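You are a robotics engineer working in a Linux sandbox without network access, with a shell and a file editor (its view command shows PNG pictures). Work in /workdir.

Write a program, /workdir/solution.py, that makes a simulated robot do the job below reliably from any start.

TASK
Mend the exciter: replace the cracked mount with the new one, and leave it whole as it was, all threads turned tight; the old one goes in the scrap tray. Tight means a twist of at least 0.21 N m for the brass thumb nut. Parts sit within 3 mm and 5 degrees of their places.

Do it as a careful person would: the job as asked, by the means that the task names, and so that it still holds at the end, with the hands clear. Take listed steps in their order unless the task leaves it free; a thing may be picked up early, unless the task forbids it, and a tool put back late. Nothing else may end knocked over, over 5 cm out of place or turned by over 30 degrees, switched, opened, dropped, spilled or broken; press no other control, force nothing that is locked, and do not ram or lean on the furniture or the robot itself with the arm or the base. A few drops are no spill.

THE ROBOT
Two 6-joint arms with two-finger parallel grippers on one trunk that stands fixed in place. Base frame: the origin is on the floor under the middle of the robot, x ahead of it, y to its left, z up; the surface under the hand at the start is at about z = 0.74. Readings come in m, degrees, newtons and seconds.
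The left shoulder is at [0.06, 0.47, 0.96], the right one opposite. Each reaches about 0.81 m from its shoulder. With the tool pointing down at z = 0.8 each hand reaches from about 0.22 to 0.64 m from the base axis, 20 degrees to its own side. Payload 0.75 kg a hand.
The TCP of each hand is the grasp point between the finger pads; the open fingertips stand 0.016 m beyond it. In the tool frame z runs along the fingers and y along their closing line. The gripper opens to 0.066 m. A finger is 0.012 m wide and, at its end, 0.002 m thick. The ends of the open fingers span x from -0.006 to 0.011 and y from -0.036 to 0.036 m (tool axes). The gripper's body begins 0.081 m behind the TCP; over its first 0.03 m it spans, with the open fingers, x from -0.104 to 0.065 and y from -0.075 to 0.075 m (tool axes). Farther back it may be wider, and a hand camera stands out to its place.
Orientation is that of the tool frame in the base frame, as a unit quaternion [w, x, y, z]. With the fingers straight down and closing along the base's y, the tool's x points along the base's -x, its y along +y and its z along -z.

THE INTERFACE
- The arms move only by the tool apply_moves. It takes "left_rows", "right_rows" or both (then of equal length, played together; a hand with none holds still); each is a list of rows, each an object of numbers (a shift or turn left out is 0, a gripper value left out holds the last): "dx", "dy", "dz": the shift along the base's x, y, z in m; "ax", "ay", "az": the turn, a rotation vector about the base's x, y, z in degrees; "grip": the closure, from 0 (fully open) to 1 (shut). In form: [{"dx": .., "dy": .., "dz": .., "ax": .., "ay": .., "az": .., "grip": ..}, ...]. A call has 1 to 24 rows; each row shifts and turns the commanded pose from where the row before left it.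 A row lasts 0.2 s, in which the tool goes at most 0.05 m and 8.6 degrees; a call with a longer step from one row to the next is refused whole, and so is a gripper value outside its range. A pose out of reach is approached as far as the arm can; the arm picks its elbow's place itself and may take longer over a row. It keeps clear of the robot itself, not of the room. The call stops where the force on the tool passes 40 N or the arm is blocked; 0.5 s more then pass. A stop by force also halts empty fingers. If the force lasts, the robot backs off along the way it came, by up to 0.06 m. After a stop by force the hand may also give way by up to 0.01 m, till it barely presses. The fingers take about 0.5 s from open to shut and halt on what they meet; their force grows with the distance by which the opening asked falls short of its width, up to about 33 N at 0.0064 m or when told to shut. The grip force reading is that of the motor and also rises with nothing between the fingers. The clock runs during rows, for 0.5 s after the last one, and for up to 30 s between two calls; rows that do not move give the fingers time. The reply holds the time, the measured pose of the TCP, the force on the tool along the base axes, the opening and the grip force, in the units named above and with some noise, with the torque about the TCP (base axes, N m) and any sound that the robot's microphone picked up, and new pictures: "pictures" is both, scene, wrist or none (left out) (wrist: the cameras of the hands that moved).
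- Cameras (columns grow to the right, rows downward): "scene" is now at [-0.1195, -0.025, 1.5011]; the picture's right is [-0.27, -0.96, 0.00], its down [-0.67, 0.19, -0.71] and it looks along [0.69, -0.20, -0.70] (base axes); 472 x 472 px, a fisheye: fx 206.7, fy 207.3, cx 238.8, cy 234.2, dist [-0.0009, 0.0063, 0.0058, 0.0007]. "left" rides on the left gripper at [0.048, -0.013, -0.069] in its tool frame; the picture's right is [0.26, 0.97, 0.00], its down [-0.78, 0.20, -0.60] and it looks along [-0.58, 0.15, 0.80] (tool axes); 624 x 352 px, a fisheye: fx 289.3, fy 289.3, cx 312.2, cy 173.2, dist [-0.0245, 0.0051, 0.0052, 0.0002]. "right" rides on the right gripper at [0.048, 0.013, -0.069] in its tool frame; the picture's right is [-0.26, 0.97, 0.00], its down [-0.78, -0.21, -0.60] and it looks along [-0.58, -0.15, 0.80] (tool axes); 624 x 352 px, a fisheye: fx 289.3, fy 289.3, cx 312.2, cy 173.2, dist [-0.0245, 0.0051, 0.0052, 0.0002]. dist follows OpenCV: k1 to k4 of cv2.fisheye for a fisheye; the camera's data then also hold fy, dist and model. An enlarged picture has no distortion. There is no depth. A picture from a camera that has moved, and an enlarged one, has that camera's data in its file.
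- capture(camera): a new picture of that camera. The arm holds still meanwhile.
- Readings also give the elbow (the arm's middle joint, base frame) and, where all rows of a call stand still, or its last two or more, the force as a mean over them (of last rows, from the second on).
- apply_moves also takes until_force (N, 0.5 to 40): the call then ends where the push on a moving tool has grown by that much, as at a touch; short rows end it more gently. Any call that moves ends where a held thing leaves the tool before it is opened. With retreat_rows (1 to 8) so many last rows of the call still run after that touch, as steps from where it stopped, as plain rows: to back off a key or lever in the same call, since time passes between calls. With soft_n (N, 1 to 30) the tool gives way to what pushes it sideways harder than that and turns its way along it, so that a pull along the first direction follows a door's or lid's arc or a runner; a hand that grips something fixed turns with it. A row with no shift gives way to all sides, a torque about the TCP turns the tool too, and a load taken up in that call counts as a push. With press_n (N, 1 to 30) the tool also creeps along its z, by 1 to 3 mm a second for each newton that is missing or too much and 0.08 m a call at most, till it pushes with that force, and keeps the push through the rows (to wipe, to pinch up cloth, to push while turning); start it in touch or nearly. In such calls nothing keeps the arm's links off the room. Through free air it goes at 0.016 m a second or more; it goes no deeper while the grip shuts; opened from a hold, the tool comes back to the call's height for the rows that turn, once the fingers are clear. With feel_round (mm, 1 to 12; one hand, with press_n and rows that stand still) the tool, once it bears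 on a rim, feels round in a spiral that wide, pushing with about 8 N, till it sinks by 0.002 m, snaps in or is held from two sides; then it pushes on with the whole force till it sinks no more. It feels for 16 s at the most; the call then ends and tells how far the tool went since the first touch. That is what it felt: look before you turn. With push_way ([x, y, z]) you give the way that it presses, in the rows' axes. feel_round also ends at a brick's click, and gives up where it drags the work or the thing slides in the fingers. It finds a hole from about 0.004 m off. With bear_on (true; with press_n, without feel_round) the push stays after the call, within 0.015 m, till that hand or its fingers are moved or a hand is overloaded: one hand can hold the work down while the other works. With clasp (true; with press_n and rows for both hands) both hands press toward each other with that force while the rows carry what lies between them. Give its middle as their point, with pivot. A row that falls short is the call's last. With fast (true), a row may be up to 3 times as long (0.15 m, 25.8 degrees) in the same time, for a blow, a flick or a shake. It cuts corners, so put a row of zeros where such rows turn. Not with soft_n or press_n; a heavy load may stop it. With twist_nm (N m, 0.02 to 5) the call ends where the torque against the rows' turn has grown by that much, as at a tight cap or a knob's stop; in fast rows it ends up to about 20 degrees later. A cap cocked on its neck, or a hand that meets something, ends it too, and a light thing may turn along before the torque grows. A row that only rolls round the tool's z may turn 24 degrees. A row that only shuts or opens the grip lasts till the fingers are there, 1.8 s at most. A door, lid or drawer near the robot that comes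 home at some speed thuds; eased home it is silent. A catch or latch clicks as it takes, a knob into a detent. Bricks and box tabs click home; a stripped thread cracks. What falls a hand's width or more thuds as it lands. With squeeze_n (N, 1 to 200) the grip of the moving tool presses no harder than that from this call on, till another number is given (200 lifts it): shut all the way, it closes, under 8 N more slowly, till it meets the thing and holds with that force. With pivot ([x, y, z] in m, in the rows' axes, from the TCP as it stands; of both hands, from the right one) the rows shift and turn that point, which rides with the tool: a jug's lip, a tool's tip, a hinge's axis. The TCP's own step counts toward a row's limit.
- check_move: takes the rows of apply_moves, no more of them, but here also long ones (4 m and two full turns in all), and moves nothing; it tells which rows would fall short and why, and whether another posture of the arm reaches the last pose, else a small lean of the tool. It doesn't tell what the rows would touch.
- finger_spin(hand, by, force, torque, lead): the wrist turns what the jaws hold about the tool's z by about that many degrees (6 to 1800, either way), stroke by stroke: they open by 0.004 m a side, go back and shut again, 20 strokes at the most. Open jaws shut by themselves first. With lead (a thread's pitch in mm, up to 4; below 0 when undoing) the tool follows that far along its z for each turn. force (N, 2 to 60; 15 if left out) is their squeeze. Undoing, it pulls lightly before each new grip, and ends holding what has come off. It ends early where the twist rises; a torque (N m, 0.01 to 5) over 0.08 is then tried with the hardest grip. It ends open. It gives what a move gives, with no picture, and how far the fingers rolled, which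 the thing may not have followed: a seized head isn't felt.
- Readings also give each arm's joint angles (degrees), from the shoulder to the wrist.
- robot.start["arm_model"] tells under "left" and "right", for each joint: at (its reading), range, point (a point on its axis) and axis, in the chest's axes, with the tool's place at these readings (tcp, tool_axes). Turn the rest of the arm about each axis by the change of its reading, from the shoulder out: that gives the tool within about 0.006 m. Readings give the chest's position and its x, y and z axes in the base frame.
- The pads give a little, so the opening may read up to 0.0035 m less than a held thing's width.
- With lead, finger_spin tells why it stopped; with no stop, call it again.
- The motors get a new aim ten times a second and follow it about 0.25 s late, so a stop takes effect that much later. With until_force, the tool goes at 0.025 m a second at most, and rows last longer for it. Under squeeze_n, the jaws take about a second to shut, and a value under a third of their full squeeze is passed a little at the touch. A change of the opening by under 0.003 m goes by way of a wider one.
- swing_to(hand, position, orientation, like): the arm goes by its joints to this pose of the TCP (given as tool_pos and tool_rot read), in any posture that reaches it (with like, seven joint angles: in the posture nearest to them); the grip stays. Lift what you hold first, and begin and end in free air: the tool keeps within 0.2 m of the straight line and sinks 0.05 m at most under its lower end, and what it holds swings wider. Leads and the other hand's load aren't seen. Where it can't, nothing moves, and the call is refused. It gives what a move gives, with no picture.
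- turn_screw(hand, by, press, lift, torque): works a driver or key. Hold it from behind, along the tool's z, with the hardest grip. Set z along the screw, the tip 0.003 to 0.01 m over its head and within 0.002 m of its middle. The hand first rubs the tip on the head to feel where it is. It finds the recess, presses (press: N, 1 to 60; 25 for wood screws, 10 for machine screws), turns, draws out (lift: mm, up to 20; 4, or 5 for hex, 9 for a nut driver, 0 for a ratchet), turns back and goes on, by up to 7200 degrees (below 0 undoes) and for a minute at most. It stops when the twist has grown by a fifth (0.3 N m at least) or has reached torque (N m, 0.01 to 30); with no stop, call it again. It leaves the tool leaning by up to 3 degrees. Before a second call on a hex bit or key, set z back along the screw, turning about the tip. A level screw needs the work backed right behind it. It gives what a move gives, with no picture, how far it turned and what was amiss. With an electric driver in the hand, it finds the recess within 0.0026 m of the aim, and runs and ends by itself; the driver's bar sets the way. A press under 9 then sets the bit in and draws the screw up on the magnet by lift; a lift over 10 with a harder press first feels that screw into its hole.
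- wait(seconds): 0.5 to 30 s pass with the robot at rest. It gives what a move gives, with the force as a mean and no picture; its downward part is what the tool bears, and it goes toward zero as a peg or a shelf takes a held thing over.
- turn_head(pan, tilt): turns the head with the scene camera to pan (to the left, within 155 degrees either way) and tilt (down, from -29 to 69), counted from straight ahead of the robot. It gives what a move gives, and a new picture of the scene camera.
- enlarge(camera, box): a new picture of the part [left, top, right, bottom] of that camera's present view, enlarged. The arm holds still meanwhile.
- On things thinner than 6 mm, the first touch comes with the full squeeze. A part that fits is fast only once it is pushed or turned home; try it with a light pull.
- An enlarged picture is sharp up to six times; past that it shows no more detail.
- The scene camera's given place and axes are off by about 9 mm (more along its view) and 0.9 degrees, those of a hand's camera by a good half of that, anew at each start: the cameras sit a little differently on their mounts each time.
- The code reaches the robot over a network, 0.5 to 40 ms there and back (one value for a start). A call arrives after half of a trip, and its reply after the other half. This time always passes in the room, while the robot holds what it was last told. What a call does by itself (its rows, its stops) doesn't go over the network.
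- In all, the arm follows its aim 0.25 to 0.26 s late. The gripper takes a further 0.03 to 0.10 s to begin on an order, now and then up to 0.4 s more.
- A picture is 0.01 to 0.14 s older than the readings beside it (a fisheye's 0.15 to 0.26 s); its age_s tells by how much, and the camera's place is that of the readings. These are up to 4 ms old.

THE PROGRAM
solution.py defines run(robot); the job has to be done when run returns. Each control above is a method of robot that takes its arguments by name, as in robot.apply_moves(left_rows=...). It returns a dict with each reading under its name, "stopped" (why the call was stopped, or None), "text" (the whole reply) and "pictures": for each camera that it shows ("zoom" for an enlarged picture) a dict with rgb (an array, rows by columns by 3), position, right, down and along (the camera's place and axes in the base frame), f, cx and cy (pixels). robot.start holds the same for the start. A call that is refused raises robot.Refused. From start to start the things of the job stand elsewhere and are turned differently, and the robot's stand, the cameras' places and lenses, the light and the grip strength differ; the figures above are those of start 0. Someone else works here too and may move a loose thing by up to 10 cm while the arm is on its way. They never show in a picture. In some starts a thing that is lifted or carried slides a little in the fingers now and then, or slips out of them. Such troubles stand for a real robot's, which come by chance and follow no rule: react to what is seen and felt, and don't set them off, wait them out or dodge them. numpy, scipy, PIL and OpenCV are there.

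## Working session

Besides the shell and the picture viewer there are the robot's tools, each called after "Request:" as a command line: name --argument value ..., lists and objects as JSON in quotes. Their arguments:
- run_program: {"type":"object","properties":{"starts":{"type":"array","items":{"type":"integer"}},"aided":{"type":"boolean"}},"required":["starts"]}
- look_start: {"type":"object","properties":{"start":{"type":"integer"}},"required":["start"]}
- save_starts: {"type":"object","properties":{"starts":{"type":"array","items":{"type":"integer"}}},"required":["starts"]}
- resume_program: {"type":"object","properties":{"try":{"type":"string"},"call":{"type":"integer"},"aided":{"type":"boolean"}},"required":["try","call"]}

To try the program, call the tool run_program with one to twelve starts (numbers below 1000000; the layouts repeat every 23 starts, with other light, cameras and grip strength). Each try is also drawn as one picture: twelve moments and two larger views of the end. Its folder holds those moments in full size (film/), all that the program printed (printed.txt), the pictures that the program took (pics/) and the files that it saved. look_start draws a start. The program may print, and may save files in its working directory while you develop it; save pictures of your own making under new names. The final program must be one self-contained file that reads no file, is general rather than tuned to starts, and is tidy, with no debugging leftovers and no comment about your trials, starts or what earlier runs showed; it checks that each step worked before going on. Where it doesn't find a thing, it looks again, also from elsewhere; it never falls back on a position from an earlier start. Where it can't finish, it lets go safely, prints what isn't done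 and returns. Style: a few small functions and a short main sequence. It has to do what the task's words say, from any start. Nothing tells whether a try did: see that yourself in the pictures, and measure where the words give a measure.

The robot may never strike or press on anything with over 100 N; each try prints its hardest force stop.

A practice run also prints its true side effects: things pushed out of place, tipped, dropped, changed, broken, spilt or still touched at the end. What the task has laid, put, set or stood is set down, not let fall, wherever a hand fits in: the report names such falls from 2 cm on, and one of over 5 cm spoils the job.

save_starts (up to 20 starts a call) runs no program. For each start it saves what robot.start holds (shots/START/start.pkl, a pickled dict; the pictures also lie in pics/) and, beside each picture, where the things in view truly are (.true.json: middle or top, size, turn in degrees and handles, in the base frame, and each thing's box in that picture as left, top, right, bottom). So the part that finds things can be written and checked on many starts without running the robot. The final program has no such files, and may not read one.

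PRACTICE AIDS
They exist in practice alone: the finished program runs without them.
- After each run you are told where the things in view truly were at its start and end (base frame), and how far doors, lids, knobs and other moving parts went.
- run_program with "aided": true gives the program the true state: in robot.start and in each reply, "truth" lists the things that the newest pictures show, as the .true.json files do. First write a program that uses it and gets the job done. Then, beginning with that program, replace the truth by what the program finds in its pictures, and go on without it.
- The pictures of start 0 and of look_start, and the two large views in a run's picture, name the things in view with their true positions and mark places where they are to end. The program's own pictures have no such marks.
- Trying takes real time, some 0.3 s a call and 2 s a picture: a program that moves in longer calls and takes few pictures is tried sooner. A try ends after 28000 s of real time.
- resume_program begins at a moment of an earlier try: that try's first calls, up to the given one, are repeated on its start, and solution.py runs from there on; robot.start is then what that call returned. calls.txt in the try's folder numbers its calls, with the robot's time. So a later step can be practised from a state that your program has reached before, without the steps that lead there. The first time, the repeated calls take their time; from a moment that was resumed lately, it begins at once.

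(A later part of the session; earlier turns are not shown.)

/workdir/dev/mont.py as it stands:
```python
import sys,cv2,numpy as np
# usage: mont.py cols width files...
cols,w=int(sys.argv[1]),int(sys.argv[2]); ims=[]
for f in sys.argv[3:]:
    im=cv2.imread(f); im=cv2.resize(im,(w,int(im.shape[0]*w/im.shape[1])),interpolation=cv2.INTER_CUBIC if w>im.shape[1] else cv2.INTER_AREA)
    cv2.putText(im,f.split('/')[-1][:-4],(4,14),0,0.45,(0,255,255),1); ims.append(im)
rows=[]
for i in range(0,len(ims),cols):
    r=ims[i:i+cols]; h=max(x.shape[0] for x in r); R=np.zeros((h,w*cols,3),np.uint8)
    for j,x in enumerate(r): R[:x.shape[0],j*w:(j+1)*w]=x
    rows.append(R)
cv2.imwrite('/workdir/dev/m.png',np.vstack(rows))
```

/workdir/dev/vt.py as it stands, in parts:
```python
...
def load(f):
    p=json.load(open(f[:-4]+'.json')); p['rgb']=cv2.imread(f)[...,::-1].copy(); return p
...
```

View /workdir/dev/m.png

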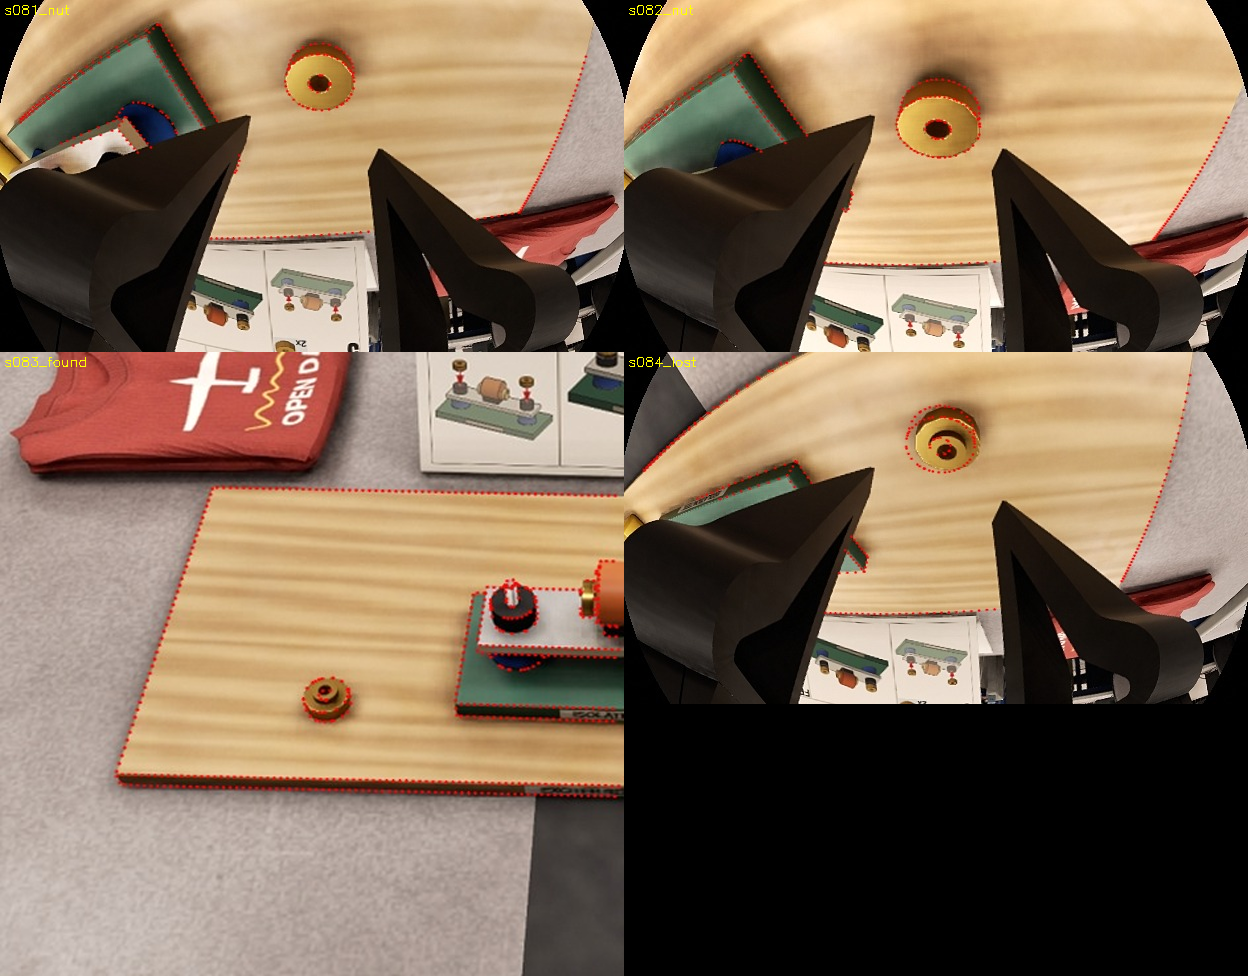

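```bash
cd /workdir; for s in 0 5 11 12; do echo == $s; grep -n "^shut\|^lifted\|STOPPED\|STEP" runs/027_start$s/notes.txt | cut -c1-150; done
```

```text
== 0
1:STEP 1 find the exciter
8:STEP 2 find the tray
75:STEP 3 find the new mount
84:STEP 4 undo the right nut
190:STEP 5 take off the right nut
207:shut r tip [0.1 -77.7 71.2] z [8.4 5.6] F [-0.3 -1.4 5.6] Tz -0.04 gap 26.70 33.20 q6 -3.2 t 279.8 
209:lifted r tip [0.3 -77.4 113.6] z [8.4 5.5] F [1.2 -0.6 -7.3] Tz -0.01 gap 26.70 32.40 q6 -3.3 t 282.2 
226:STEP 6 take off the right bush
244:shut r tip [1.5 -77.5 50.6] z [12.1 8.4] F [-1.1 -1.0 6.2] Tz -0.01 gap 28.40 33.20 q6 -3.8 t 318.6 
246:lifted r tip [1.4 -77.6 118.3] z [12.4 8.4] F [-1.3 -0.5 -6.8] Tz -0.02 gap 28.40 33.10 q6 -3.5 t 321.4 
263:STEP 7 undo the left nut
375:STEP 8 take off the left nut
393:shut l tip [-0.9 78.3 72.9] z [17.1 -19.0] F [6.0 -8.1 -0.6] Tz -0.01 gap 27.40 32.70 q6 -2.1 t 577.3 
395:lifted l tip [-12.3 84.7 74.1] z [14.4 -16.3] F [2.3 -4.5 -24.1] Tz 0.07 gap 26.80 31.20 q6 -1.9 t 579.6 
402:STOPPED stopped in row 6 (left hand): the force on the tool passed its limit at 40 N (the readings are from after the stop); the commanded pose is
406:STOPPED stopped in row 5 (left hand): the force on the tool passed its limit at 40 N (the readings are from after the stop); the commanded pose is
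410:STOPPED stopped in row 5 (left hand): the force on the tool passed its limit at 40 N (the readings are from after the stop); the commanded pose is
413:STOPPED stopped in row 7 (left hand): the held thing left the tool; the commanded pose is now the measured one
417:    note('STEP', k, words); result = attempt(scene, *step); dump(scene, k, result)
== 5
1:STEP 1 find the exciter
8:STEP 2 find the tray
20:STEP 3 find the new mount
27:STEP 4 undo the right nut
136:STEP 5 take off the right nut
153:shut r tip [0.1 -77.3 73.0] z [10.6 10.8] F [1.0 1.0 -0.1] Tz 0.03 gap 28.70 33.50 q6 -2.3 t 228.1 
155:lifted r tip [0.1 -77.8 113.1] z [10.6 10.6] F [3.4 1.7 -6.2] Tz -0.04 gap 28.70 33.10 q6 -1.9 t 230.5 
172:STEP 6 take off the right bush
190:shut r tip [0.6 -77.4 50.0] z [10.6 10.7] F [-4.6 -4.3 1.0] Tz -0.03 gap 28.80 32.80 q6 -2.3 t 272.2 
192:lifted r tip [-0.5 -78.5 113.7] z [10.5 10.4] F [1.2 0.7 -5.6] Tz 0.02 gap 28.80 33.00 q6 -1.8 t 275.0 
209:STEP 7 undo the left nut
320:STEP 8 take off the left nut
337:shut l tip [0.5 77.4 72.9] z [11.7 -9.6] F [3.2 -2.3 9.3] Tz -0.02 gap 26.80 32.80 q6 3.7 t 505.9 
339:lifted l tip [0.1 78.2 114.7] z [11.6 -9.5] F [-0.1 1.1 -7.3] Tz 0.03 gap 26.80 33.30 q6 4.0 t 508.3 
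356:STEP 9 take off the left bush
374:shut l tip [-0.9 78.6 49.4] z [7.5 -6.3] F [-3.4 2.9 4.3] Tz 0.02 gap 28.50 33.20 q6 3.7 t 545.3 
376:lifted l tip [-0.8 78.6 113.3] z [7.5 -6.2] F [-1.1 1.2 -6.5] Tz -0.02 gap 28.50 33.30 q6 4.5 t 548.1 
393:STEP 10 take off the platform
409:shut l tip [-0.3 0.3 62.4] z [-0.0 -28.6] F [1.1 1.8 7.2] Tz -0.07 gap 41.30 33.00 q6 -62.8 t 583.5 
411:lifted l tip [0.7 1.9 140.2] z [-3.2 -25.8] F [-11.8 9.7 -7.5] Tz 0.07 gap 41.30 33.20 q6 -52.5 t 586.3 
428:STEP 11 find the cracked mount
434:STEP 12 put the cracked mount in the tray
450:shut l tip [0.3 78.4 26.6] z [15.2 -12.7] F [-2.0 2.0 6.4] Tz 0.00 gap 38.30 33.60 q6 2.5 t 628.8 
452:lifted l tip [0.5 78.9 123.1] z [15.3 -12.7] F [1.2 -0.8 -6.8] Tz -0.03 gap 38.30 33.00 q6 3.4 t 632.0 
484:shut r tip [-81.0 -19.6 11.5] z [13.5 6.3] F [-4.8 -6.7 -1.2] Tz 0.00 gap 38.20 32.40 q6 34.6 t 674.7 
486:lifted r tip [-81.5 -20.2 119.8] z [13.3 6.1] F [1.1 0.8 -6.8] Tz 0.00 gap 38.20 32.80 q6 32.3 t 678.3 
508:STEP 13 put on the new mount
525:shut l tip [-74.2 267.5 13.5] z [11.7 -9.4] F [0.5 -1.0 0.3] Tz -0.02 gap 38.10 32.90 q6 -25.0 t 722.4 
527:lifted l tip [-74.8 268.4 122.2] z [11.5 -9.2] F [-0.1 0.4 -7.9] Tz 0.03 gap 38.10 33.10 q6 -17.7 t 725.8 
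564:STEP 14 put on the platform
580:shut l tip [104.3 189.2 25.6] z [6.1 -23.1] F [-11.1 3.9 0.1] Tz 0.09 gap 41.40 33.20 q6 -65.9 t 772.2 
582:lifted l tip [104.0 190.0 147.3] z [-0.4 -21.0] F [-21.7 7.8 -8.6] Tz 0.08 gap 41.40 32.70 q6 -52.6 t 775.6 
619:STEP 15 put on the left bush
634:shut l tip [1.6 249.4 6.2] z [13.9 -5.8] F [-1.4 1.7 6.4] Tz 0.03 gap 29.00 32.40 q6 3.5 t 819.9 
636:lifted l tip [0.1 249.9 115.3] z [13.6 -5.8] F [-0.8 0.0 -6.9] Tz 0.02 gap 29.00 33.10 q6 4.0 t 823.3 
675:STEP 16 put on the left nut
691:shut l tip [2.8 181.6 4.6] z [12.8 -7.5] F [-11.8 7.0 3.2] Tz -0.04 gap 27.10 32.70 q6 3.6 t 871.5 
692:STOPPED stopped in row 13 (left hand): the held thing left the tool; the commanded pose is now the measured one
760:    note('STEP', k, words); result = attempt(scene, *step); dump(scene, k, result)
== 11
1:STEP 1 find the exciter
8:STEP 2 find the tray
20:STEP 3 find the new mount
27:STEP 4 undo the right nut
121:STEP 5 take off the right nut
138:shut r tip [1.0 -76.6 72.9] z [12.2 11.6] F [2.8 4.1 0.7] Tz -0.02 gap 27.80 33.00 q6 1.6 t 202.2 
140:lifted r tip [0.5 -76.1 113.9] z [12.0 11.5] F [0.5 0.2 -7.6] Tz 0.05 gap 27.10 30.50 q6 1.5 t 204.6 
157:STEP 6 take off the right bush
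175:shut r tip [-0.4 -78.3 51.8] z [10.5 9.9] F [7.2 7.4 1.3] Tz -0.01 gap 28.80 32.90 q6 1.2 t 248.4 
177:lifted r tip [-1.2 -77.7 114.4] z [10.4 9.9] F [1.0 1.3 -6.5] Tz -0.01 gap 28.80 32.80 q6 0.9 t 251.2 
194:STEP 7 undo the left nut
305:STEP 8 take off the left nut
322:shut l tip [-0.7 78.4 71.3] z [11.0 -9.7] F [1.3 0.1 7.2] Tz 0.03 gap 26.90 32.90 q6 -4.6 t 476.3 
324:lifted l tip [-0.2 78.9 113.5] z [10.8 -9.4] F [-0.5 -0.3 -7.3] Tz 0.02 gap 26.90 33.30 q6 -4.4 t 478.6 
341:STEP 9 take off the left bush
359:shut l tip [-0.1 78.0 50.1] z [8.8 -7.7] F [3.3 -2.9 0.9] Tz -0.01 gap 28.70 33.20 q6 -4.6 t 514.2 
361:lifted l tip [-0.3 78.2 114.5] z [9.0 -7.7] F [0.4 1.1 -5.5] Tz 0.00 gap 28.70 33.30 q6 -4.2 t 516.9 
378:STEP 10 take off the platform
394:shut l tip [-1.2 0.9 60.7] z [-0.8 -32.8] F [6.3 -3.0 6.0] Tz -0.22 gap 41.10 33.20 q6 -75.0 t 552.6 
396:lifted l tip [0.1 2.9 137.1] z [-4.7 -29.6] F [-11.9 8.2 -8.4] Tz 0.14 gap 41.10 32.70 q6 -61.1 t 555.4 
413:STEP 11 find the cracked mount
419:STEP 12 put the cracked mount in the tray
435:shut l tip [-0.2 78.4 25.6] z [14.4 -13.1] F [0.9 -1.6 7.2] Tz -0.01 gap 38.90 33.30 q6 -5.7 t 597.8 
436:STOPPED stopped in row 10 (left hand): the held thing left the tool; the commanded pose is now the measured one
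461:shut l tip [0.4 79.3 25.2] z [14.5 -13.0] F [-10.9 7.5 2.9] Tz 0.03 gap 38.30 33.10 q6 -5.2 t 631.7 
463:lifted l tip [0.5 82.4 116.1] z [14.0 -12.2] F [0.6 0.3 -7.7] Tz 0.01 gap 38.30 32.60 q6 -4.1 t 634.9 
495:shut r tip [-79.9 -9.1 12.9] z [13.5 6.1] F [-5.2 -8.3 5.1] Tz 0.04 gap 38.10 32.90 q6 37.7 t 676.7 
497:lifted r tip [-82.3 -9.5 120.3] z [13.0 5.8] F [-0.7 0.4 -7.0] Tz 0.04 gap 38.10 32.80 q6 34.9 t 680.3 
519:STEP 13 put on the new mount
536:shut l tip [-58.2 256.7 13.6] z [13.3 -7.1] F [-2.6 1.1 4.9] Tz 0.02 gap 36.00 32.60 q6 -5.5 t 724.2 
538:lifted l tip [-58.1 258.1 121.2] z [13.0 -6.7] F [0.0 1.1 -8.2] Tz 0.05 gap 36.00 33.20 q6 -3.6 t 727.5 
612:STOPPED stopped in row 10 (left hand): the force on the tool passed its limit at 40 N (the readings are from after the stop); the commanded pose i
643:shut l tip [-37.8 240.7 14.0] z [13.1 -7.4] F [-5.3 2.7 4.6] Tz 0.07 gap 38.10 32.80 q6 -5.1 t 837.6 
645:lifted l tip [-38.8 241.0 122.6] z [12.7 -7.2] F [1.4 -1.7 -7.0] Tz -0.02 gap 38.10 33.10 q6 -3.5 t 841.0 
700:STEP 14 put on the platform
716:shut l tip [104.6 168.3 24.3] z [8.6 -31.6] F [6.2 -2.8 -0.4] Tz 0.17 gap 41.20 33.30 q6 -83.6 t 905.6 
718:lifted l tip [103.1 170.8 134.6] z [-1.1 -28.8] F [-12.4 4.5 -9.2] Tz 0.11 gap 41.20 33.20 q6 -60.8 t 909.0 
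764:shut l tip [104.4 115.9 25.0] z [16.3 -28.8] F [-8.2 2.9 3.3] Tz 0.25 gap 41.40 32.70 q6 -63.4 t 966.2 
766:lifted l tip [101.7 117.8 134.6] z [6.3 -24.2] F [-11.4 6.0 -9.0] Tz 0.07 gap 41.40 33.20 q6 -39.9 t 969.6 
812:shut l tip [101.8 117.8 23.6] z [16.5 -28.7] F [6.9 -3.0 -0.4] Tz -0.05 gap 41.00 33.40 q6 -64.7 t 1027.3 
814:lifted l tip [98.9 120.0 134.0] z [5.6 -23.7] F [-11.2 5.4 -9.7] Tz 0.07 gap 41.00 33.10 q6 -39.5 t 1030.7 
860:shut l tip [101.5 116.8 25.0] z [16.3 -28.6] F [-2.8 0.6 0.9] Tz 0.17 gap 41.30 33.10 q6 -63.4 t 1087.9 
862:lifted l tip [100.5 117.8 140.0] z [6.2 -23.9] F [-6.4 2.9 -6.3] Tz 0.08 gap 41.30 32.50 q6 -39.0 t 1091.3 
908:shut l tip [102.2 118.2 24.7] z [16.5 -28.3] F [0.6 -0.9 -0.3] Tz 0.20 gap 41.40 33.10 q6 -62.8 t 1148.6 
910:lifted l tip [99.6 119.0 138.8] z [5.9 -23.7] F [-13.3 6.2 -7.6] Tz 0.05 gap 41.40 32.60 q6 -38.8 t 1152.0 
923:    note('STEP', k, words); result = attempt(scene, *step); dump(scene, k, result)
== 12
1:STEP 1 find the exciter
8:STEP 2 find the tray
206:STEP 3 find the new mount
215:STEP 4 undo the right nut
364:STEP 5 take off the right nut
381:shut l tip [1.0 -78.1 72.5] z [20.6 -15.8] F [0.2 0.3 0.6] Tz -0.01 gap 28.80 33.10 q6 5.1 t 506.1 
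383:lifted l tip [1.0 -78.0 115.2] z [20.8 -15.7] F [0.9 0.7 -6.5] Tz -0.03 gap 28.80 32.80 q6 5.4 t 508.5 
400:STEP 6 take off the right bush
418:shut l tip [0.8 -79.2 52.8] z [14.8 -19.7] F [8.5 -5.5 0.1] Tz -0.04 gap 28.60 32.60 q6 -17.4 t 548.9 
420:lifted l tip [1.8 -80.3 121.2] z [14.9 -20.0] F [14.8 -11.3 -2.6] Tz -0.01 gap 28.60 33.40 q6 -15.8 t 551.6 
437:STEP 7 undo the left nut
544:STEP 8 take off the left nut
561:shut l tip [-0.5 78.7 72.5] z [13.5 -6.3] F [0.0 0.9 6.5] Tz -0.02 gap 29.10 33.30 q6 5.6 t 769.6 
563:lifted l tip [-0.3 79.2 114.1] z [13.4 -6.1] F [5.0 -2.0 -5.0] Tz 0.00 gap 29.10 32.50 q6 5.7 t 771.9 
580:STEP 9 take off the left bush
598:shut l tip [0.1 78.3 49.7] z [13.5 -6.2] F [-5.4 3.7 4.7] Tz 0.02 gap 27.00 33.00 q6 5.3 t 809.6 
600:lifted l tip [0.2 78.3 116.6] z [13.6 -6.2] F [3.6 -2.3 -6.4] Tz 0.00 gap 27.00 32.60 q6 5.4 t 812.4 
617:STEP 10 take off the platform
633:shut l tip [-1.0 0.9 60.2] z [-0.3 -19.4] F [-7.4 2.7 -0.7] Tz 0.09 gap 40.70 33.30 q6 -64.9 t 849.9 
635:lifted l tip [-0.6 1.5 131.6] z [-2.7 -17.8] F [-1.9 1.6 -7.9] Tz 0.04 gap 40.70 33.30 q6 -59.4 t 852.6 
652:STEP 11 find the cracked mount
658:STEP 12 put the cracked mount in the tray
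674:shut l tip [-0.6 78.6 25.6] z [17.3 -8.6] F [-2.0 -0.5 5.0] Tz 0.03 gap 36.20 33.00 q6 4.6 t 895.2 
676:lifted l tip [-0.6 78.4 121.0] z [17.0 -8.6] F [1.3 -1.5 -6.6] Tz -0.01 gap 36.20 33.00 q6 4.4 t 898.3 
708:shut r tip [-79.6 -150.6 12.8] z [4.4 23.6] F [-0.3 -0.6 0.3] Tz 0.03 gap 37.80 33.10 q6 -50.1 t 941.3 
710:lifted r tip [-79.7 -152.1 122.3] z [4.6 23.5] F [1.8 1.2 -6.4] Tz -0.05 gap 37.80 32.70 q6 -43.9 t 944.6 
732:STEP 13 put on the new mount
749:shut l tip [-78.4 260.9 13.4] z [14.5 -1.7] F [0.7 0.5 -0.4] Tz 0.03 gap 36.50 33.20 q6 7.1 t 987.8 
751:lifted l tip [-79.9 261.7 121.8] z [14.2 -1.8] F [1.0 -0.5 -6.9] Tz -0.02 gap 36.50 32.60 q6 6.1 t 991.1 
775:STOPPED stopped in row 10 (left hand): the force on the tool passed its limit at 40 N (the readings are from after the stop); the commanded pose i
806:shut l tip [-59.9 251.4 13.6] z [14.9 -2.5] F [-2.2 -0.4 -0.1] Tz -0.01 gap 38.30 32.70 q6 4.9 t 1048.8 
808:lifted l tip [-61.5 251.8 119.8] z [14.6 -2.7] F [1.5 -0.1 -7.7] Tz -0.03 gap 38.30 33.10 q6 5.0 t 1052.2 
846:STEP 14 put on the platform
862:shut l tip [83.6 177.7 23.9] z [20.4 -20.3] F [-3.4 -1.3 -0.3] Tz 0.18 gap 40.80 32.80 q6 -52.8 t 1098.8 
863:STOPPED stopped in row 9 (left hand): the held thing left the tool; the commanded pose is now the measured one
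887:shut l tip [82.1 180.2 22.3] z [20.4 -20.2] F [-3.2 0.5 1.0] Tz 0.00 gap 41.20 32.80 q6 -52.8 t 1134.0 
889:lifted l tip [78.5 182.2 129.1] z [7.9 -18.7] F [-8.0 2.2 -8.7] Tz 0.04 gap 41.20 33.30 q6 -33.7 t 1137.4 
935:shut l tip [84.2 179.9 24.2] z [20.7 -20.2] F [1.4 0.1 5.9] Tz -0.37 gap 41.50 33.00 q6 -53.6 t 1194.7 
937:lifted l tip [81.3 182.3 132.8] z [8.5 -18.8] F [-7.9 1.1 -9.0] Tz 0.07 gap 41.50 33.00 q6 -34.2 t 1198.0 
983:shut l tip [84.0 178.3 24.1] z [20.4 -20.3] F [-4.5 0.0 4.7] Tz 0.02 gap 41.60 32.90 q6 -54.0 t 1258.4 
985:lifted l tip [81.6 179.3 131.3] z [8.5 -19.1] F [1.6 0.4 -7.4] Tz 0.05 gap 41.60 32.40 q6 -34.8 t 1261.8 
1031:shut l tip [83.2 179.1 22.4] z [20.1 -20.1] F [-10.8 1.6 4.5] Tz 0.01 gap 41.10 33.00 q6 -53.5 t 1322.4 
1033:lifted l tip [79.3 180.0 126.7] z [7.7 -19.0] F [2.3 -0.1 -7.2] Tz 0.05 gap 41.10 33.50 q6 -34.7 t 1325.8 
1046:    note('STEP', k, words); result = attempt(scene, *step); dump(scene, k, result)
```

```bash
cd /workdir; sed -n '263,416p' runs/027_start0/notes.txt | grep -v "shot\|^look\|locate bed" | cut -c1-190; python - <<'E'
import pickle
for s in (5,11,12):
    L=pickle.load(open(f'runs/027_start{s}/log.pkl','rb'))
    for i,(n,kw,o) in enumerate(L):
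        if o.get('stopped') and 'left the tool' in o['stopped']:
            print(s,i,L[i-1][2]['left_tool_pos'],L[i-1][2]['clock'],len(kw['left_rows'])); print([l for l in o['text'].split('\n') if not l.startswith(('right','chest','head'))])
E
```

```text
STEP 7 undo the left nut
   mv r - short [-0.0 -0.0 -0.0 -0.1 0.3 0.0] ways [-1.0 -1.0] dq [-5.3 -4.7] q3 61 sag [-1.7 -0.3 0.0] fr [1.4 0.4 0.3] miss [0.0 -1.1 0.1 -0.2 0.1 -0.1] 
   mv r - short [-0.1 0.1 -0.6 0.1 0.1 -0.0] ways [1.0 -1.0] dq [5.7 -10.6] q3 49 sag [-1.7 -0.5 0.0] fr [1.4 0.5 0.3] miss [2.0 0.7 1.9 0.3 -0.1 -0.1] 
   mv r - short [0.1 -0.4 0.2 -0.1 -0.6 0.1] ways [1.0 1.0] dq [2.6 1.4] q3 52 sag [-1.8 -0.4 -0.1] fr [1.4 0.5 0.3] miss [0.7 1.6 3.8 0.5 -0.6 0.0] 
   settle 1 [-0.6 -0.9 -14.9 -0.5 0.2 0.0]
   mv r S short [-0.1 -0.1 -0.1 0.4 0.1 -0.5] ways [0.0 1.0] dq [0.1 3.2] q3 55 sag [-1.8 -0.4 -0.1] fr [1.4 0.5 0.3] miss [0.3 0.2 1.8 -0.7 0.9 0.3] 
   settle 0 [0.3 0.2 1.8 -0.7 0.9 0.3]
at r tip [-1.1 77.4 65.3] z [13.6 14.3] F [10.6 10.4 -0.6] Tz 0.02 gap 44.20 0.00 q6 -3.0 t 352.0 
   settle 2 [1.1 -0.2 2.3 -0.9 0.8 0.2]
  stroke r tip [-0.7 76.5 63.3] z [13.3 14.6] F [6.1 6.8 -0.2] Tz -0.04 gap 27.40 32.50 q6 -21.7 t 356.3 
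   settle 1 [0.6 0.3 0.3 -0.9 0.7 0.1]
  stroke r tip [0.2 77.5 68.8] z [13.4 14.5] F [-3.6 -2.7 0.4] Tz -0.06 gap 28.40 11.70 q6 -38.6 t 361.5 
   settle 2 [0.1 1.1 -0.5 -0.7 0.9 -0.0]
  stroke r tip [0.3 79.3 71.6] z [13.6 14.6] F [-2.5 -0.8 -2.6] Tz -0.02 gap 28.80 8.20 q6 -38.8 t 367.2 
   settle 1 [0.5 -0.9 0.3 -1.2 1.0 0.1]
  stroke r tip [1.0 76.6 65.6] z [13.8 14.5] F [10.4 11.2 0.3] Tz -0.07 gap 30.40 9.90 q6 -38.7 t 372.6 
   settle 1 [-0.5 0.1 -0.4 -1.1 1.2 0.2]
  stroke r tip [0.6 79.0 69.9] z [13.8 14.7] F [-0.9 1.2 -0.5] Tz -0.06 gap 28.60 12.10 q6 -38.0 t 377.7 
   settle 0 [-0.0 -1.3 -2.3 -1.0 1.7 -1.8]
  stroke r tip [0.6 78.6 69.4] z [13.7 14.8] F [-4.3 -2.7 0.5] Tz -0.11 gap 28.80 7.80 q6 -40.2 t 382.1 
   settle 1 [0.4 0.5 2.0 -1.2 1.1 -0.0]
  stroke r tip [0.9 75.7 63.8] z [13.9 14.7] F [-4.1 -4.3 0.9] Tz -0.08 gap 30.60 10.70 q6 -38.0 t 387.1 
   settle 1 [0.8 0.3 1.9 -1.4 1.1 0.1]
  stroke r tip [0.4 78.3 70.9] z [13.7 14.8] F [4.3 6.4 2.7] Tz -0.06 gap 28.50 9.20 q6 -39.0 t 392.5 
  locate left nut [-0.2 0.1 1.8 0.1 -0.1 0.0] -> [-0.6 78.3 62.1] 0.89
  GAUGE left nut 1.76
   settle 1 [0.7 0.6 1.6 -1.2 0.9 0.2]
  stroke r tip [0.0 74.2 64.0] z [13.6 14.4] F [1.1 1.5 0.2] Tz -0.07 gap 29.20 8.50 q6 -39.0 t 400.6 
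   settle 1 [0.4 0.1 -1.7 -1.2 1.2 -0.2]
  stroke r tip [0.2 79.1 71.3] z [14.0 15.0] F [8.2 9.0 4.0] Tz -0.04 gap 28.70 11.80 q6 -37.9 t 405.6 
   settle 1 [-0.5 -0.3 -0.2 -1.4 1.6 0.1]
  stroke r tip [0.7 77.4 67.6] z [14.2 14.9] F [-3.2 -2.5 0.6] Tz -0.04 gap 28.60 7.70 q6 -38.5 t 410.9 
   settle 0 [0.2 0.9 1.6 -1.1 1.6 -1.2]
  stroke r tip [0.6 77.6 68.1] z [14.0 15.1] F [2.5 3.8 -0.5] Tz -0.04 gap 30.20 8.70 q6 -39.4 t 414.8 
   settle 0 [-0.9 0.4 0.1 -1.2 1.9 -1.5]
  stroke r tip [0.8 77.1 66.6] z [14.3 14.9] F [9.1 10.9 0.3] Tz 0.00 gap 28.70 9.70 q6 -39.6 t 419.0 
   settle 0 [0.1 1.2 2.1 -1.1 1.7 -1.4]
  stroke r tip [0.9 76.5 66.8] z [14.1 15.0] F [6.0 6.0 -0.1] Tz -0.08 gap 30.40 11.30 q6 -39.8 t 422.9 
   settle 0 [0.1 0.9 1.6 -1.2 1.5 -1.0]
  stroke r tip [0.8 76.5 66.9] z [14.0 15.0] F [2.7 4.4 0.1] Tz -0.03 gap 28.50 11.30 q6 -39.3 t 427.0 
  locate left nut [0.0 0.0 0.5 0.0 -0.1 -0.0] -> [-0.7 78.4 63.6] 0.92
  GAUGE left nut 2.29
   settle 2 [0.1 0.8 0.9 -1.5 1.3 0.1]
  stroke r tip [0.1 78.9 72.0] z [14.1 15.1] F [-5.6 -3.3 -1.4] Tz -0.10 gap 28.50 7.50 q6 -39.5 t 435.3 
   settle 1 [0.2 -0.5 0.7 -1.6 1.5 -0.2]
  stroke r tip [1.1 76.7 67.1] z [14.4 15.1] F [11.4 12.3 2.8] Tz 0.06 gap 28.90 7.70 q6 -39.1 t 440.8 
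   settle 1 [1.1 1.7 1.5 -1.3 1.3 -0.0]
  stroke r tip [0.2 76.7 70.0] z [14.1 15.0] F [0.6 1.9 0.3] Tz -0.06 gap 30.60 11.10 q6 -38.8 t 446.1 
   settle 1 [-1.6 0.1 0.3 -1.9 2.1 -0.1]
  stroke r tip [0.7 77.2 68.0] z [14.4 15.4] F [4.0 4.5 -0.1] Tz 0.00 gap 28.60 10.60 q6 -38.6 t 451.4 
   settle 1 [-0.7 -1.1 -2.0 -1.8 2.0 -0.0]
  stroke r tip [0.6 79.5 72.4] z [14.4 15.5] F [-1.2 1.6 0.1] Tz -0.12 gap 28.80 8.70 q6 -38.4 t 455.9 
   settle 2 [0.6 -0.9 0.2 -2.1 1.7 -0.0]
  stroke r tip [0.3 78.3 70.9] z [14.3 15.5] F [-5.8 -4.5 -0.1] Tz -0.08 gap 28.40 8.00 q6 -39.1 t 462.0 
   settle 1 [1.0 -0.3 1.2 -1.9 1.7 0.1]
  stroke r tip [0.9 75.2 66.2] z [14.4 15.3] F [3.5 3.8 0.4] Tz -0.07 gap 28.50 9.40 q6 -38.8 t 467.1 
  locate left nut [-0.1 0.2 2.0 0.0 -0.1 0.0] -> [-0.8 78.6 65.5] 0.88
  GAUGE left nut 4.31
   settle 4 [0.2 1.8 1.7 -1.6 1.8 0.0]
  stroke r tip [0.5 76.6 69.3] z [14.6 15.3] F [7.0 9.7 0.5] Tz -0.03 gap 28.80 9.90 q6 -38.8 t 477.2 
   settle 0 [1.2 0.3 0.9 -1.4 2.1 -1.4]
  stroke r tip [0.3 76.9 71.0] z [14.6 15.1] F [-6.6 -5.3 0.1] Tz -0.04 gap 28.50 8.90 q6 -39.9 t 481.6 
   settle 1 [0.3 0.2 1.7 -2.1 1.9 -0.2]
  stroke r tip [0.8 75.2 66.7] z [14.9 15.2] F [3.9 3.7 0.3] Tz 0.03 gap 28.40 9.00 q6 -39.1 t 486.9 
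   settle 2 [0.2 0.4 1.7 -2.2 2.0 -0.1]
  stroke r tip [0.6 76.9 68.7] z [14.9 15.5] F [10.6 11.3 -0.1] Tz -0.04 gap 30.70 11.30 q6 -38.9 t 492.9 
   settle 1 [0.6 1.2 2.0 -2.0 2.0 0.1]
  stroke r tip [0.2 77.5 71.1] z [14.9 15.4] F [-0.9 -0.6 -0.5] Tz -0.06 gap 28.30 11.00 q6 -38.5 t 498.4 
   settle 0 [0.8 -1.7 -2.1 -1.9 2.6 -1.5]
  stroke r tip [0.4 79.0 72.5] z [15.1 15.7] F [-1.0 0.1 0.2] Tz -0.04 gap 28.70 8.60 q6 -39.7 t 502.5 
   settle 1 [0.7 -0.5 1.3 -2.4 2.3 -0.1]
  stroke r tip [1.2 76.5 68.2] z [15.1 15.7] F [8.3 9.6 0.6] Tz -0.01 gap 28.70 7.70 q6 -39.0 t 507.8 
  locate left nut [-0.1 0.1 1.4 0.1 -0.1 0.0] -> [-0.7 78.5 66.8] 0.88
  GAUGE left nut 5.66
   settle 1 [0.2 -0.4 -0.6 -2.5 2.2 0.0]
  stroke r tip [0.3 79.8 74.0] z [15.0 16.0] F [8.0 10.1 -0.1] Tz -0.08 gap 30.30 9.00 q6 -38.5 t 515.0 
   settle 2 [0.7 0.8 0.0 -2.2 2.3 -0.2]
  stroke r tip [0.3 77.3 72.8] z [14.8 15.8] F [-9.8 -8.9 -0.3] Tz -0.07 gap 28.70 9.70 q6 -39.1 t 520.7 
   settle 2 [0.5 0.8 1.1 -2.4 2.3 0.1]
  stroke r tip [0.1 78.3 72.6] z [14.9 16.1] F [-6.3 -3.6 -6.9] Tz -0.07 gap 28.80 9.10 q6 -39.7 t 526.9 
   settle 1 [-0.5 -1.0 -0.7 -2.9 2.6 0.1]
  stroke r tip [0.9 76.6 68.3] z [15.4 16.0] F [-0.3 0.9 -0.6] Tz -0.09 gap 28.50 7.70 q6 -38.5 t 531.7 
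   settle 2 [1.2 0.3 1.4 -2.7 2.3 -0.2]
  stroke r tip [0.4 78.3 73.3] z [15.4 15.9] F [-4.6 -2.9 -4.1] Tz -0.10 gap 28.90 8.40 q6 -39.0 t 538.0 
   settle 1 [0.3 -1.3 -0.5 -3.1 2.6 -0.2]
  stroke r tip [0.9 76.7 69.1] z [15.4 16.2] F [3.0 4.0 -0.3] Tz -0.04 gap 28.80 6.70 q6 -38.9 t 542.8 
   settle 1 [-0.2 0.2 0.0 -2.9 2.7 -0.1]
  stroke r tip [0.8 78.2 72.2] z [15.5 16.3] F [-2.4 -0.4 -0.8] Tz -0.03 gap 28.70 8.50 q6 -39.2 t 548.1 
  locate left nut [-0.0 -0.0 0.4 0.0 -0.1 -0.0] -> [-0.9 78.5 68.1] 0.89
  GAUGE left nut 6.03
CHECKPOINT 7 calls 300 t 549.90
STEP 8 take off the left nut
SPOT platform 12.82 [90.0 -220.0] -15.00
SPOT left nut 16.41 [-0.0 180.0] 0.00
PLAN left nut [-0.0 180.0 0.0] 7.94 left 25 -47.64 -40.70
   mv r - short [0.0 0.4 -0.4 0.0 0.5 0.2] ways [-1.0 -1.0] dq [-4.0 -5.1] q3 54 sag [-1.7 -0.6 0.0] fr [1.3 0.6 0.4] miss [-0.4 0.2 -2.6 -0.3 0.4 -0.1] 
   mv r - short [0.0 -0.1 -0.2 -0.2 0.1 0.5] ways [-1.0 1.0] dq [-63.1 65.2] q3 119 sag [-1.7 -0.6 0.1] fr [1.3 0.5 0.4] miss [0.4 -0.2 1.8 -0.1 -0.3 -0.4] 
   mv l - short [-0.1 -0.1 -0.4 0.2 0.0 -0.5] ways [1.0 -1.0] dq [66.7 -67.0] q3 52 sag [-1.6 -0.4 -0.1] fr [1.3 0.4 0.3] miss [1.6 -0.5 3.1 -0.3 -0.3 -0.3] 
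   mv l - short [-0.1 -0.1 -0.0 0.2 0.3 -0.3] ways [1.0 1.0] dq [2.0 1.5] q3 54 sag [-1.7 -0.4 0.0] fr [1.3 0.4 0.2] miss [0.4 1.2 0.8 0.1 0.1 -0.1] 
   settle 0 [-0.0 0.8 -16.7 0.1 0.1 -0.2]
   mv l S short [-0.1 0.0 0.0 -0.1 0.2 -0.2] ways [0.0 1.0] dq [-0.0 3.8] q3 58 sag [-1.7 -0.4 0.1] fr [1.3 0.4 0.2] miss [0.3 1.2 -0.5 1.5 1.2 -0.1] 
   settle 1 [0.2 -0.3 0.1 1.0 1.1 0.3]
at l tip [-0.7 78.4 72.9] z [17.3 -18.9] F [1.1 -0.8 -1.2] Tz 0.03 gap 44.00 0.10 q6 -1.6 t 576.0 
shut l tip [-0.9 78.3 72.9] z [17.1 -19.0] F [6.0 -8.1 -0.6] Tz -0.01 gap 27.40 32.70 q6 -2.1 t 577.3 
   mv l - short [-0.3 -2.8 -1.6 -0.1 0.1 -0.1] ways [-1.0 -1.0] dq [-0.0 -1.4] q3 55 sag [-1.7 -0.7 0.1] fr [1.3 0.5 0.2] miss [10.6 -5.6 40.6 -3.0 -2.9 0.2] 
lifted l tip [-12.3 84.7 74.1] z [14.4 -16.3] F [2.3 -4.5 -24.1] Tz 0.07 gap 26.80 31.20 q6 -1.9 t 579.6 
  locate left nut [0.9 -1.1 -0.4 -1.8 -2.1 -0.0] -> [-11.5 84.0 68.6] 0.88
TROUBLE take_off the left nut does not come up
SPOT left nut 15.58 [-10.0 180.0] 0.00
   mv l - short [-0.2 -2.5 -0.8 -0.1 -0.4 0.0] ways [-1.0 -1.0] dq [-0.0 -2.4] q3 53 sag [-1.7 -0.9 -0.0] fr [1.3 0.6 0.2] miss [8.4 -4.8 33.4 -2.7 -2.7 0.3] 
STOPPED stopped in row 6 (left hand): the force on the tool passed its limit at 40 N (the readings are from after the stop); the commanded pose is now the measured one
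TROUBLE take_off the left hand was stopped in row 6 (left hand): the force on the tool passed its limit at 40 N (the readings are from after the stop); the commanded pose is now the measured
SPOT left nut 11.06 [-20.0 180.0] 0.00
   mv l - short [-0.6 -3.3 1.2 0.0 -0.0 0.0] ways [-1.0 -1.0] dq [0.0 -3.8] q3 74 sag [-1.7 -0.6 -0.0] fr [1.3 0.5 0.2] miss [3.6 5.0 25.4 -1.4 -1.5 0.7] 
STOPPED stopped in row 5 (left hand): the force on the tool passed its limit at 40 N (the readings are from after the stop); the commanded pose is now the measured one
TROUBLE take_off the left hand was stopped in row 5 (left hand): the force on the tool passed its limit at 40 N (the readings are from after the stop); the commanded pose is now the measured
SPOT left nut 11.06 [-30.0 180.0] 0.00
   mv l - short [-0.4 -3.2 0.6 0.1 -0.7 -0.5] ways [-1.0 -1.0] dq [0.0 -3.1] q3 79 sag [-1.7 -0.5 -0.2] fr [1.3 0.4 0.2] miss [5.2 -0.4 28.1 -2.2 -2.5 0.0] 
STOPPED stopped in row 5 (left hand): the force on the tool passed its limit at 40 N (the readings are from after the stop); the commanded pose is now the measured one
TROUBLE take_off the left hand was stopped in row 5 (left hand): the force on the tool passed its limit at 40 N (the readings are from after the stop); the commanded pose is now the measured
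SPOT left nut 11.08 [-30.0 180.0] 0.00
STOPPED stopped in row 7 (left hand): the held thing left the tool; the commanded pose is now the measured one
TROUBLE take_off the left hand was stopped in row 7 (left hand): the held thing left the tool; the commanded pose is now the measured one
Traceback (most recent call last):
  File "solution.py", line 1224, in run
5 455 [0.4939, 0.2, 0.7751] 871.5 14
['clock: 874.5', 'left_tool_pos: [0.494, 0.2005, 0.8817]', 'left_tool_rot: [0.141, 0.235, 0.96, -0.048]', 'left_contact_force: [1.2, -0.2, 1.4]', 'left_ft_torque: [0.18, 0.2, -0.01]', 'left_finger_gap: 0.0', 'left_gripper_force: 24.9', 'left_joint angles: [31.7, 25.5, 0.0, 90.7, 0.5, 46.6, 3.8]', 'left_elbow: [0.2183, 0.3721, 1.2062]', "left joints allow a turn about the tool's z of: [180.0, -170.0]", 'stopped in row 13 (left hand): the held thing left the tool; the commanded pose is now the measured one']
11 316 [0.4962, 0.0948, 0.796] 597.8 13
['clock: 600.3', 'left_tool_pos: [0.497, 0.0937, 0.8865]', 'left_tool_rot: [0.17, 0.355, 0.915, -0.081]', 'left_contact_force: [2.3, -2.4, 1.5]', 'left_ft_torque: [0.18, 0.18, -0.02]', 'left_finger_gap: 0.0', 'left_gripper_force: 22.6', 'left_joint angles: [39.8, 34.9, 0.0, 74.6, 3.4, 49.0, -4.4]', 'left_elbow: [0.2299, 0.3289, 1.1716]', "left joints allow a turn about the tool's z of: [170.0, -180.0]", 'stopped in row 10 (left hand): the held thing left the tool; the commanded pose is now the measured one']
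12 553 [0.6323, 0.3122, 0.7885] 1098.8 14
['clock: 1101.0', 'left_tool_pos: [0.6372, 0.3143, 0.8669]', 'left_tool_rot: [0.139, 0.343, 0.922, -0.116]', 'left_contact_force: [9.1, -1.6, 1.0]', 'left_ft_torque: [0.06, 0.17, -0.06]', 'left_finger_gap: 0.0', 'left_gripper_force: 25.9', 'left_joint angles: [9.8, 46.4, 0.0, 57.1, 17.8, 64.0, -37.2]', 'left_elbow: [0.3142, 0.4268, 1.1237]', "left joints allow a turn about the tool's z of: [130.0, -210.0]", 'stops so far: 1, the hardest at 40 N', 'stopped in row 9 (left hand): the held thing left the tool; the commanded pose is now the measured one']
```

```bash
cd /workdir; for s in 0 5 11 12; do echo == $s; grep "GAUGE.*nut\|STEP [47] " runs/027_start$s/notes.txt | awk '{printf "%s ", $NF} END {print ""}'; done; cd runs/027_start0; ls | grep gauge; python ../../dev/mont.py 3 500 $(ls s*gauge* | tail -9)
```

```text
== 0
nut 1.60 3.11 4.66 5.84 6.60 6.90 nut 1.76 2.29 4.31 5.66 6.03 
== 5
nut 1.65 3.13 4.62 6.25 7.18 7.23 nut 1.25 2.66 4.19 5.71 6.58 6.82 
== 11
nut 1.43 2.90 4.52 6.05 6.55 nut 1.68 2.90 4.16 5.59 6.47 6.66 
== 12
nut 1.31 2.85 3.86 4.89 6.31 6.90 6.99 nut 1.61 3.05 4.48 6.11 7.19 7.14 
s013_gauge.jpg
s014_gauge.jpg
s015_gauge.jpg
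s016_gauge.jpg
s017_gauge.jpg
s018_gauge.jpg
s031_gauge.jpg
s032_gauge.jpg
s033_gauge.jpg
s034_gauge.jpg
s035_gauge.jpg
```

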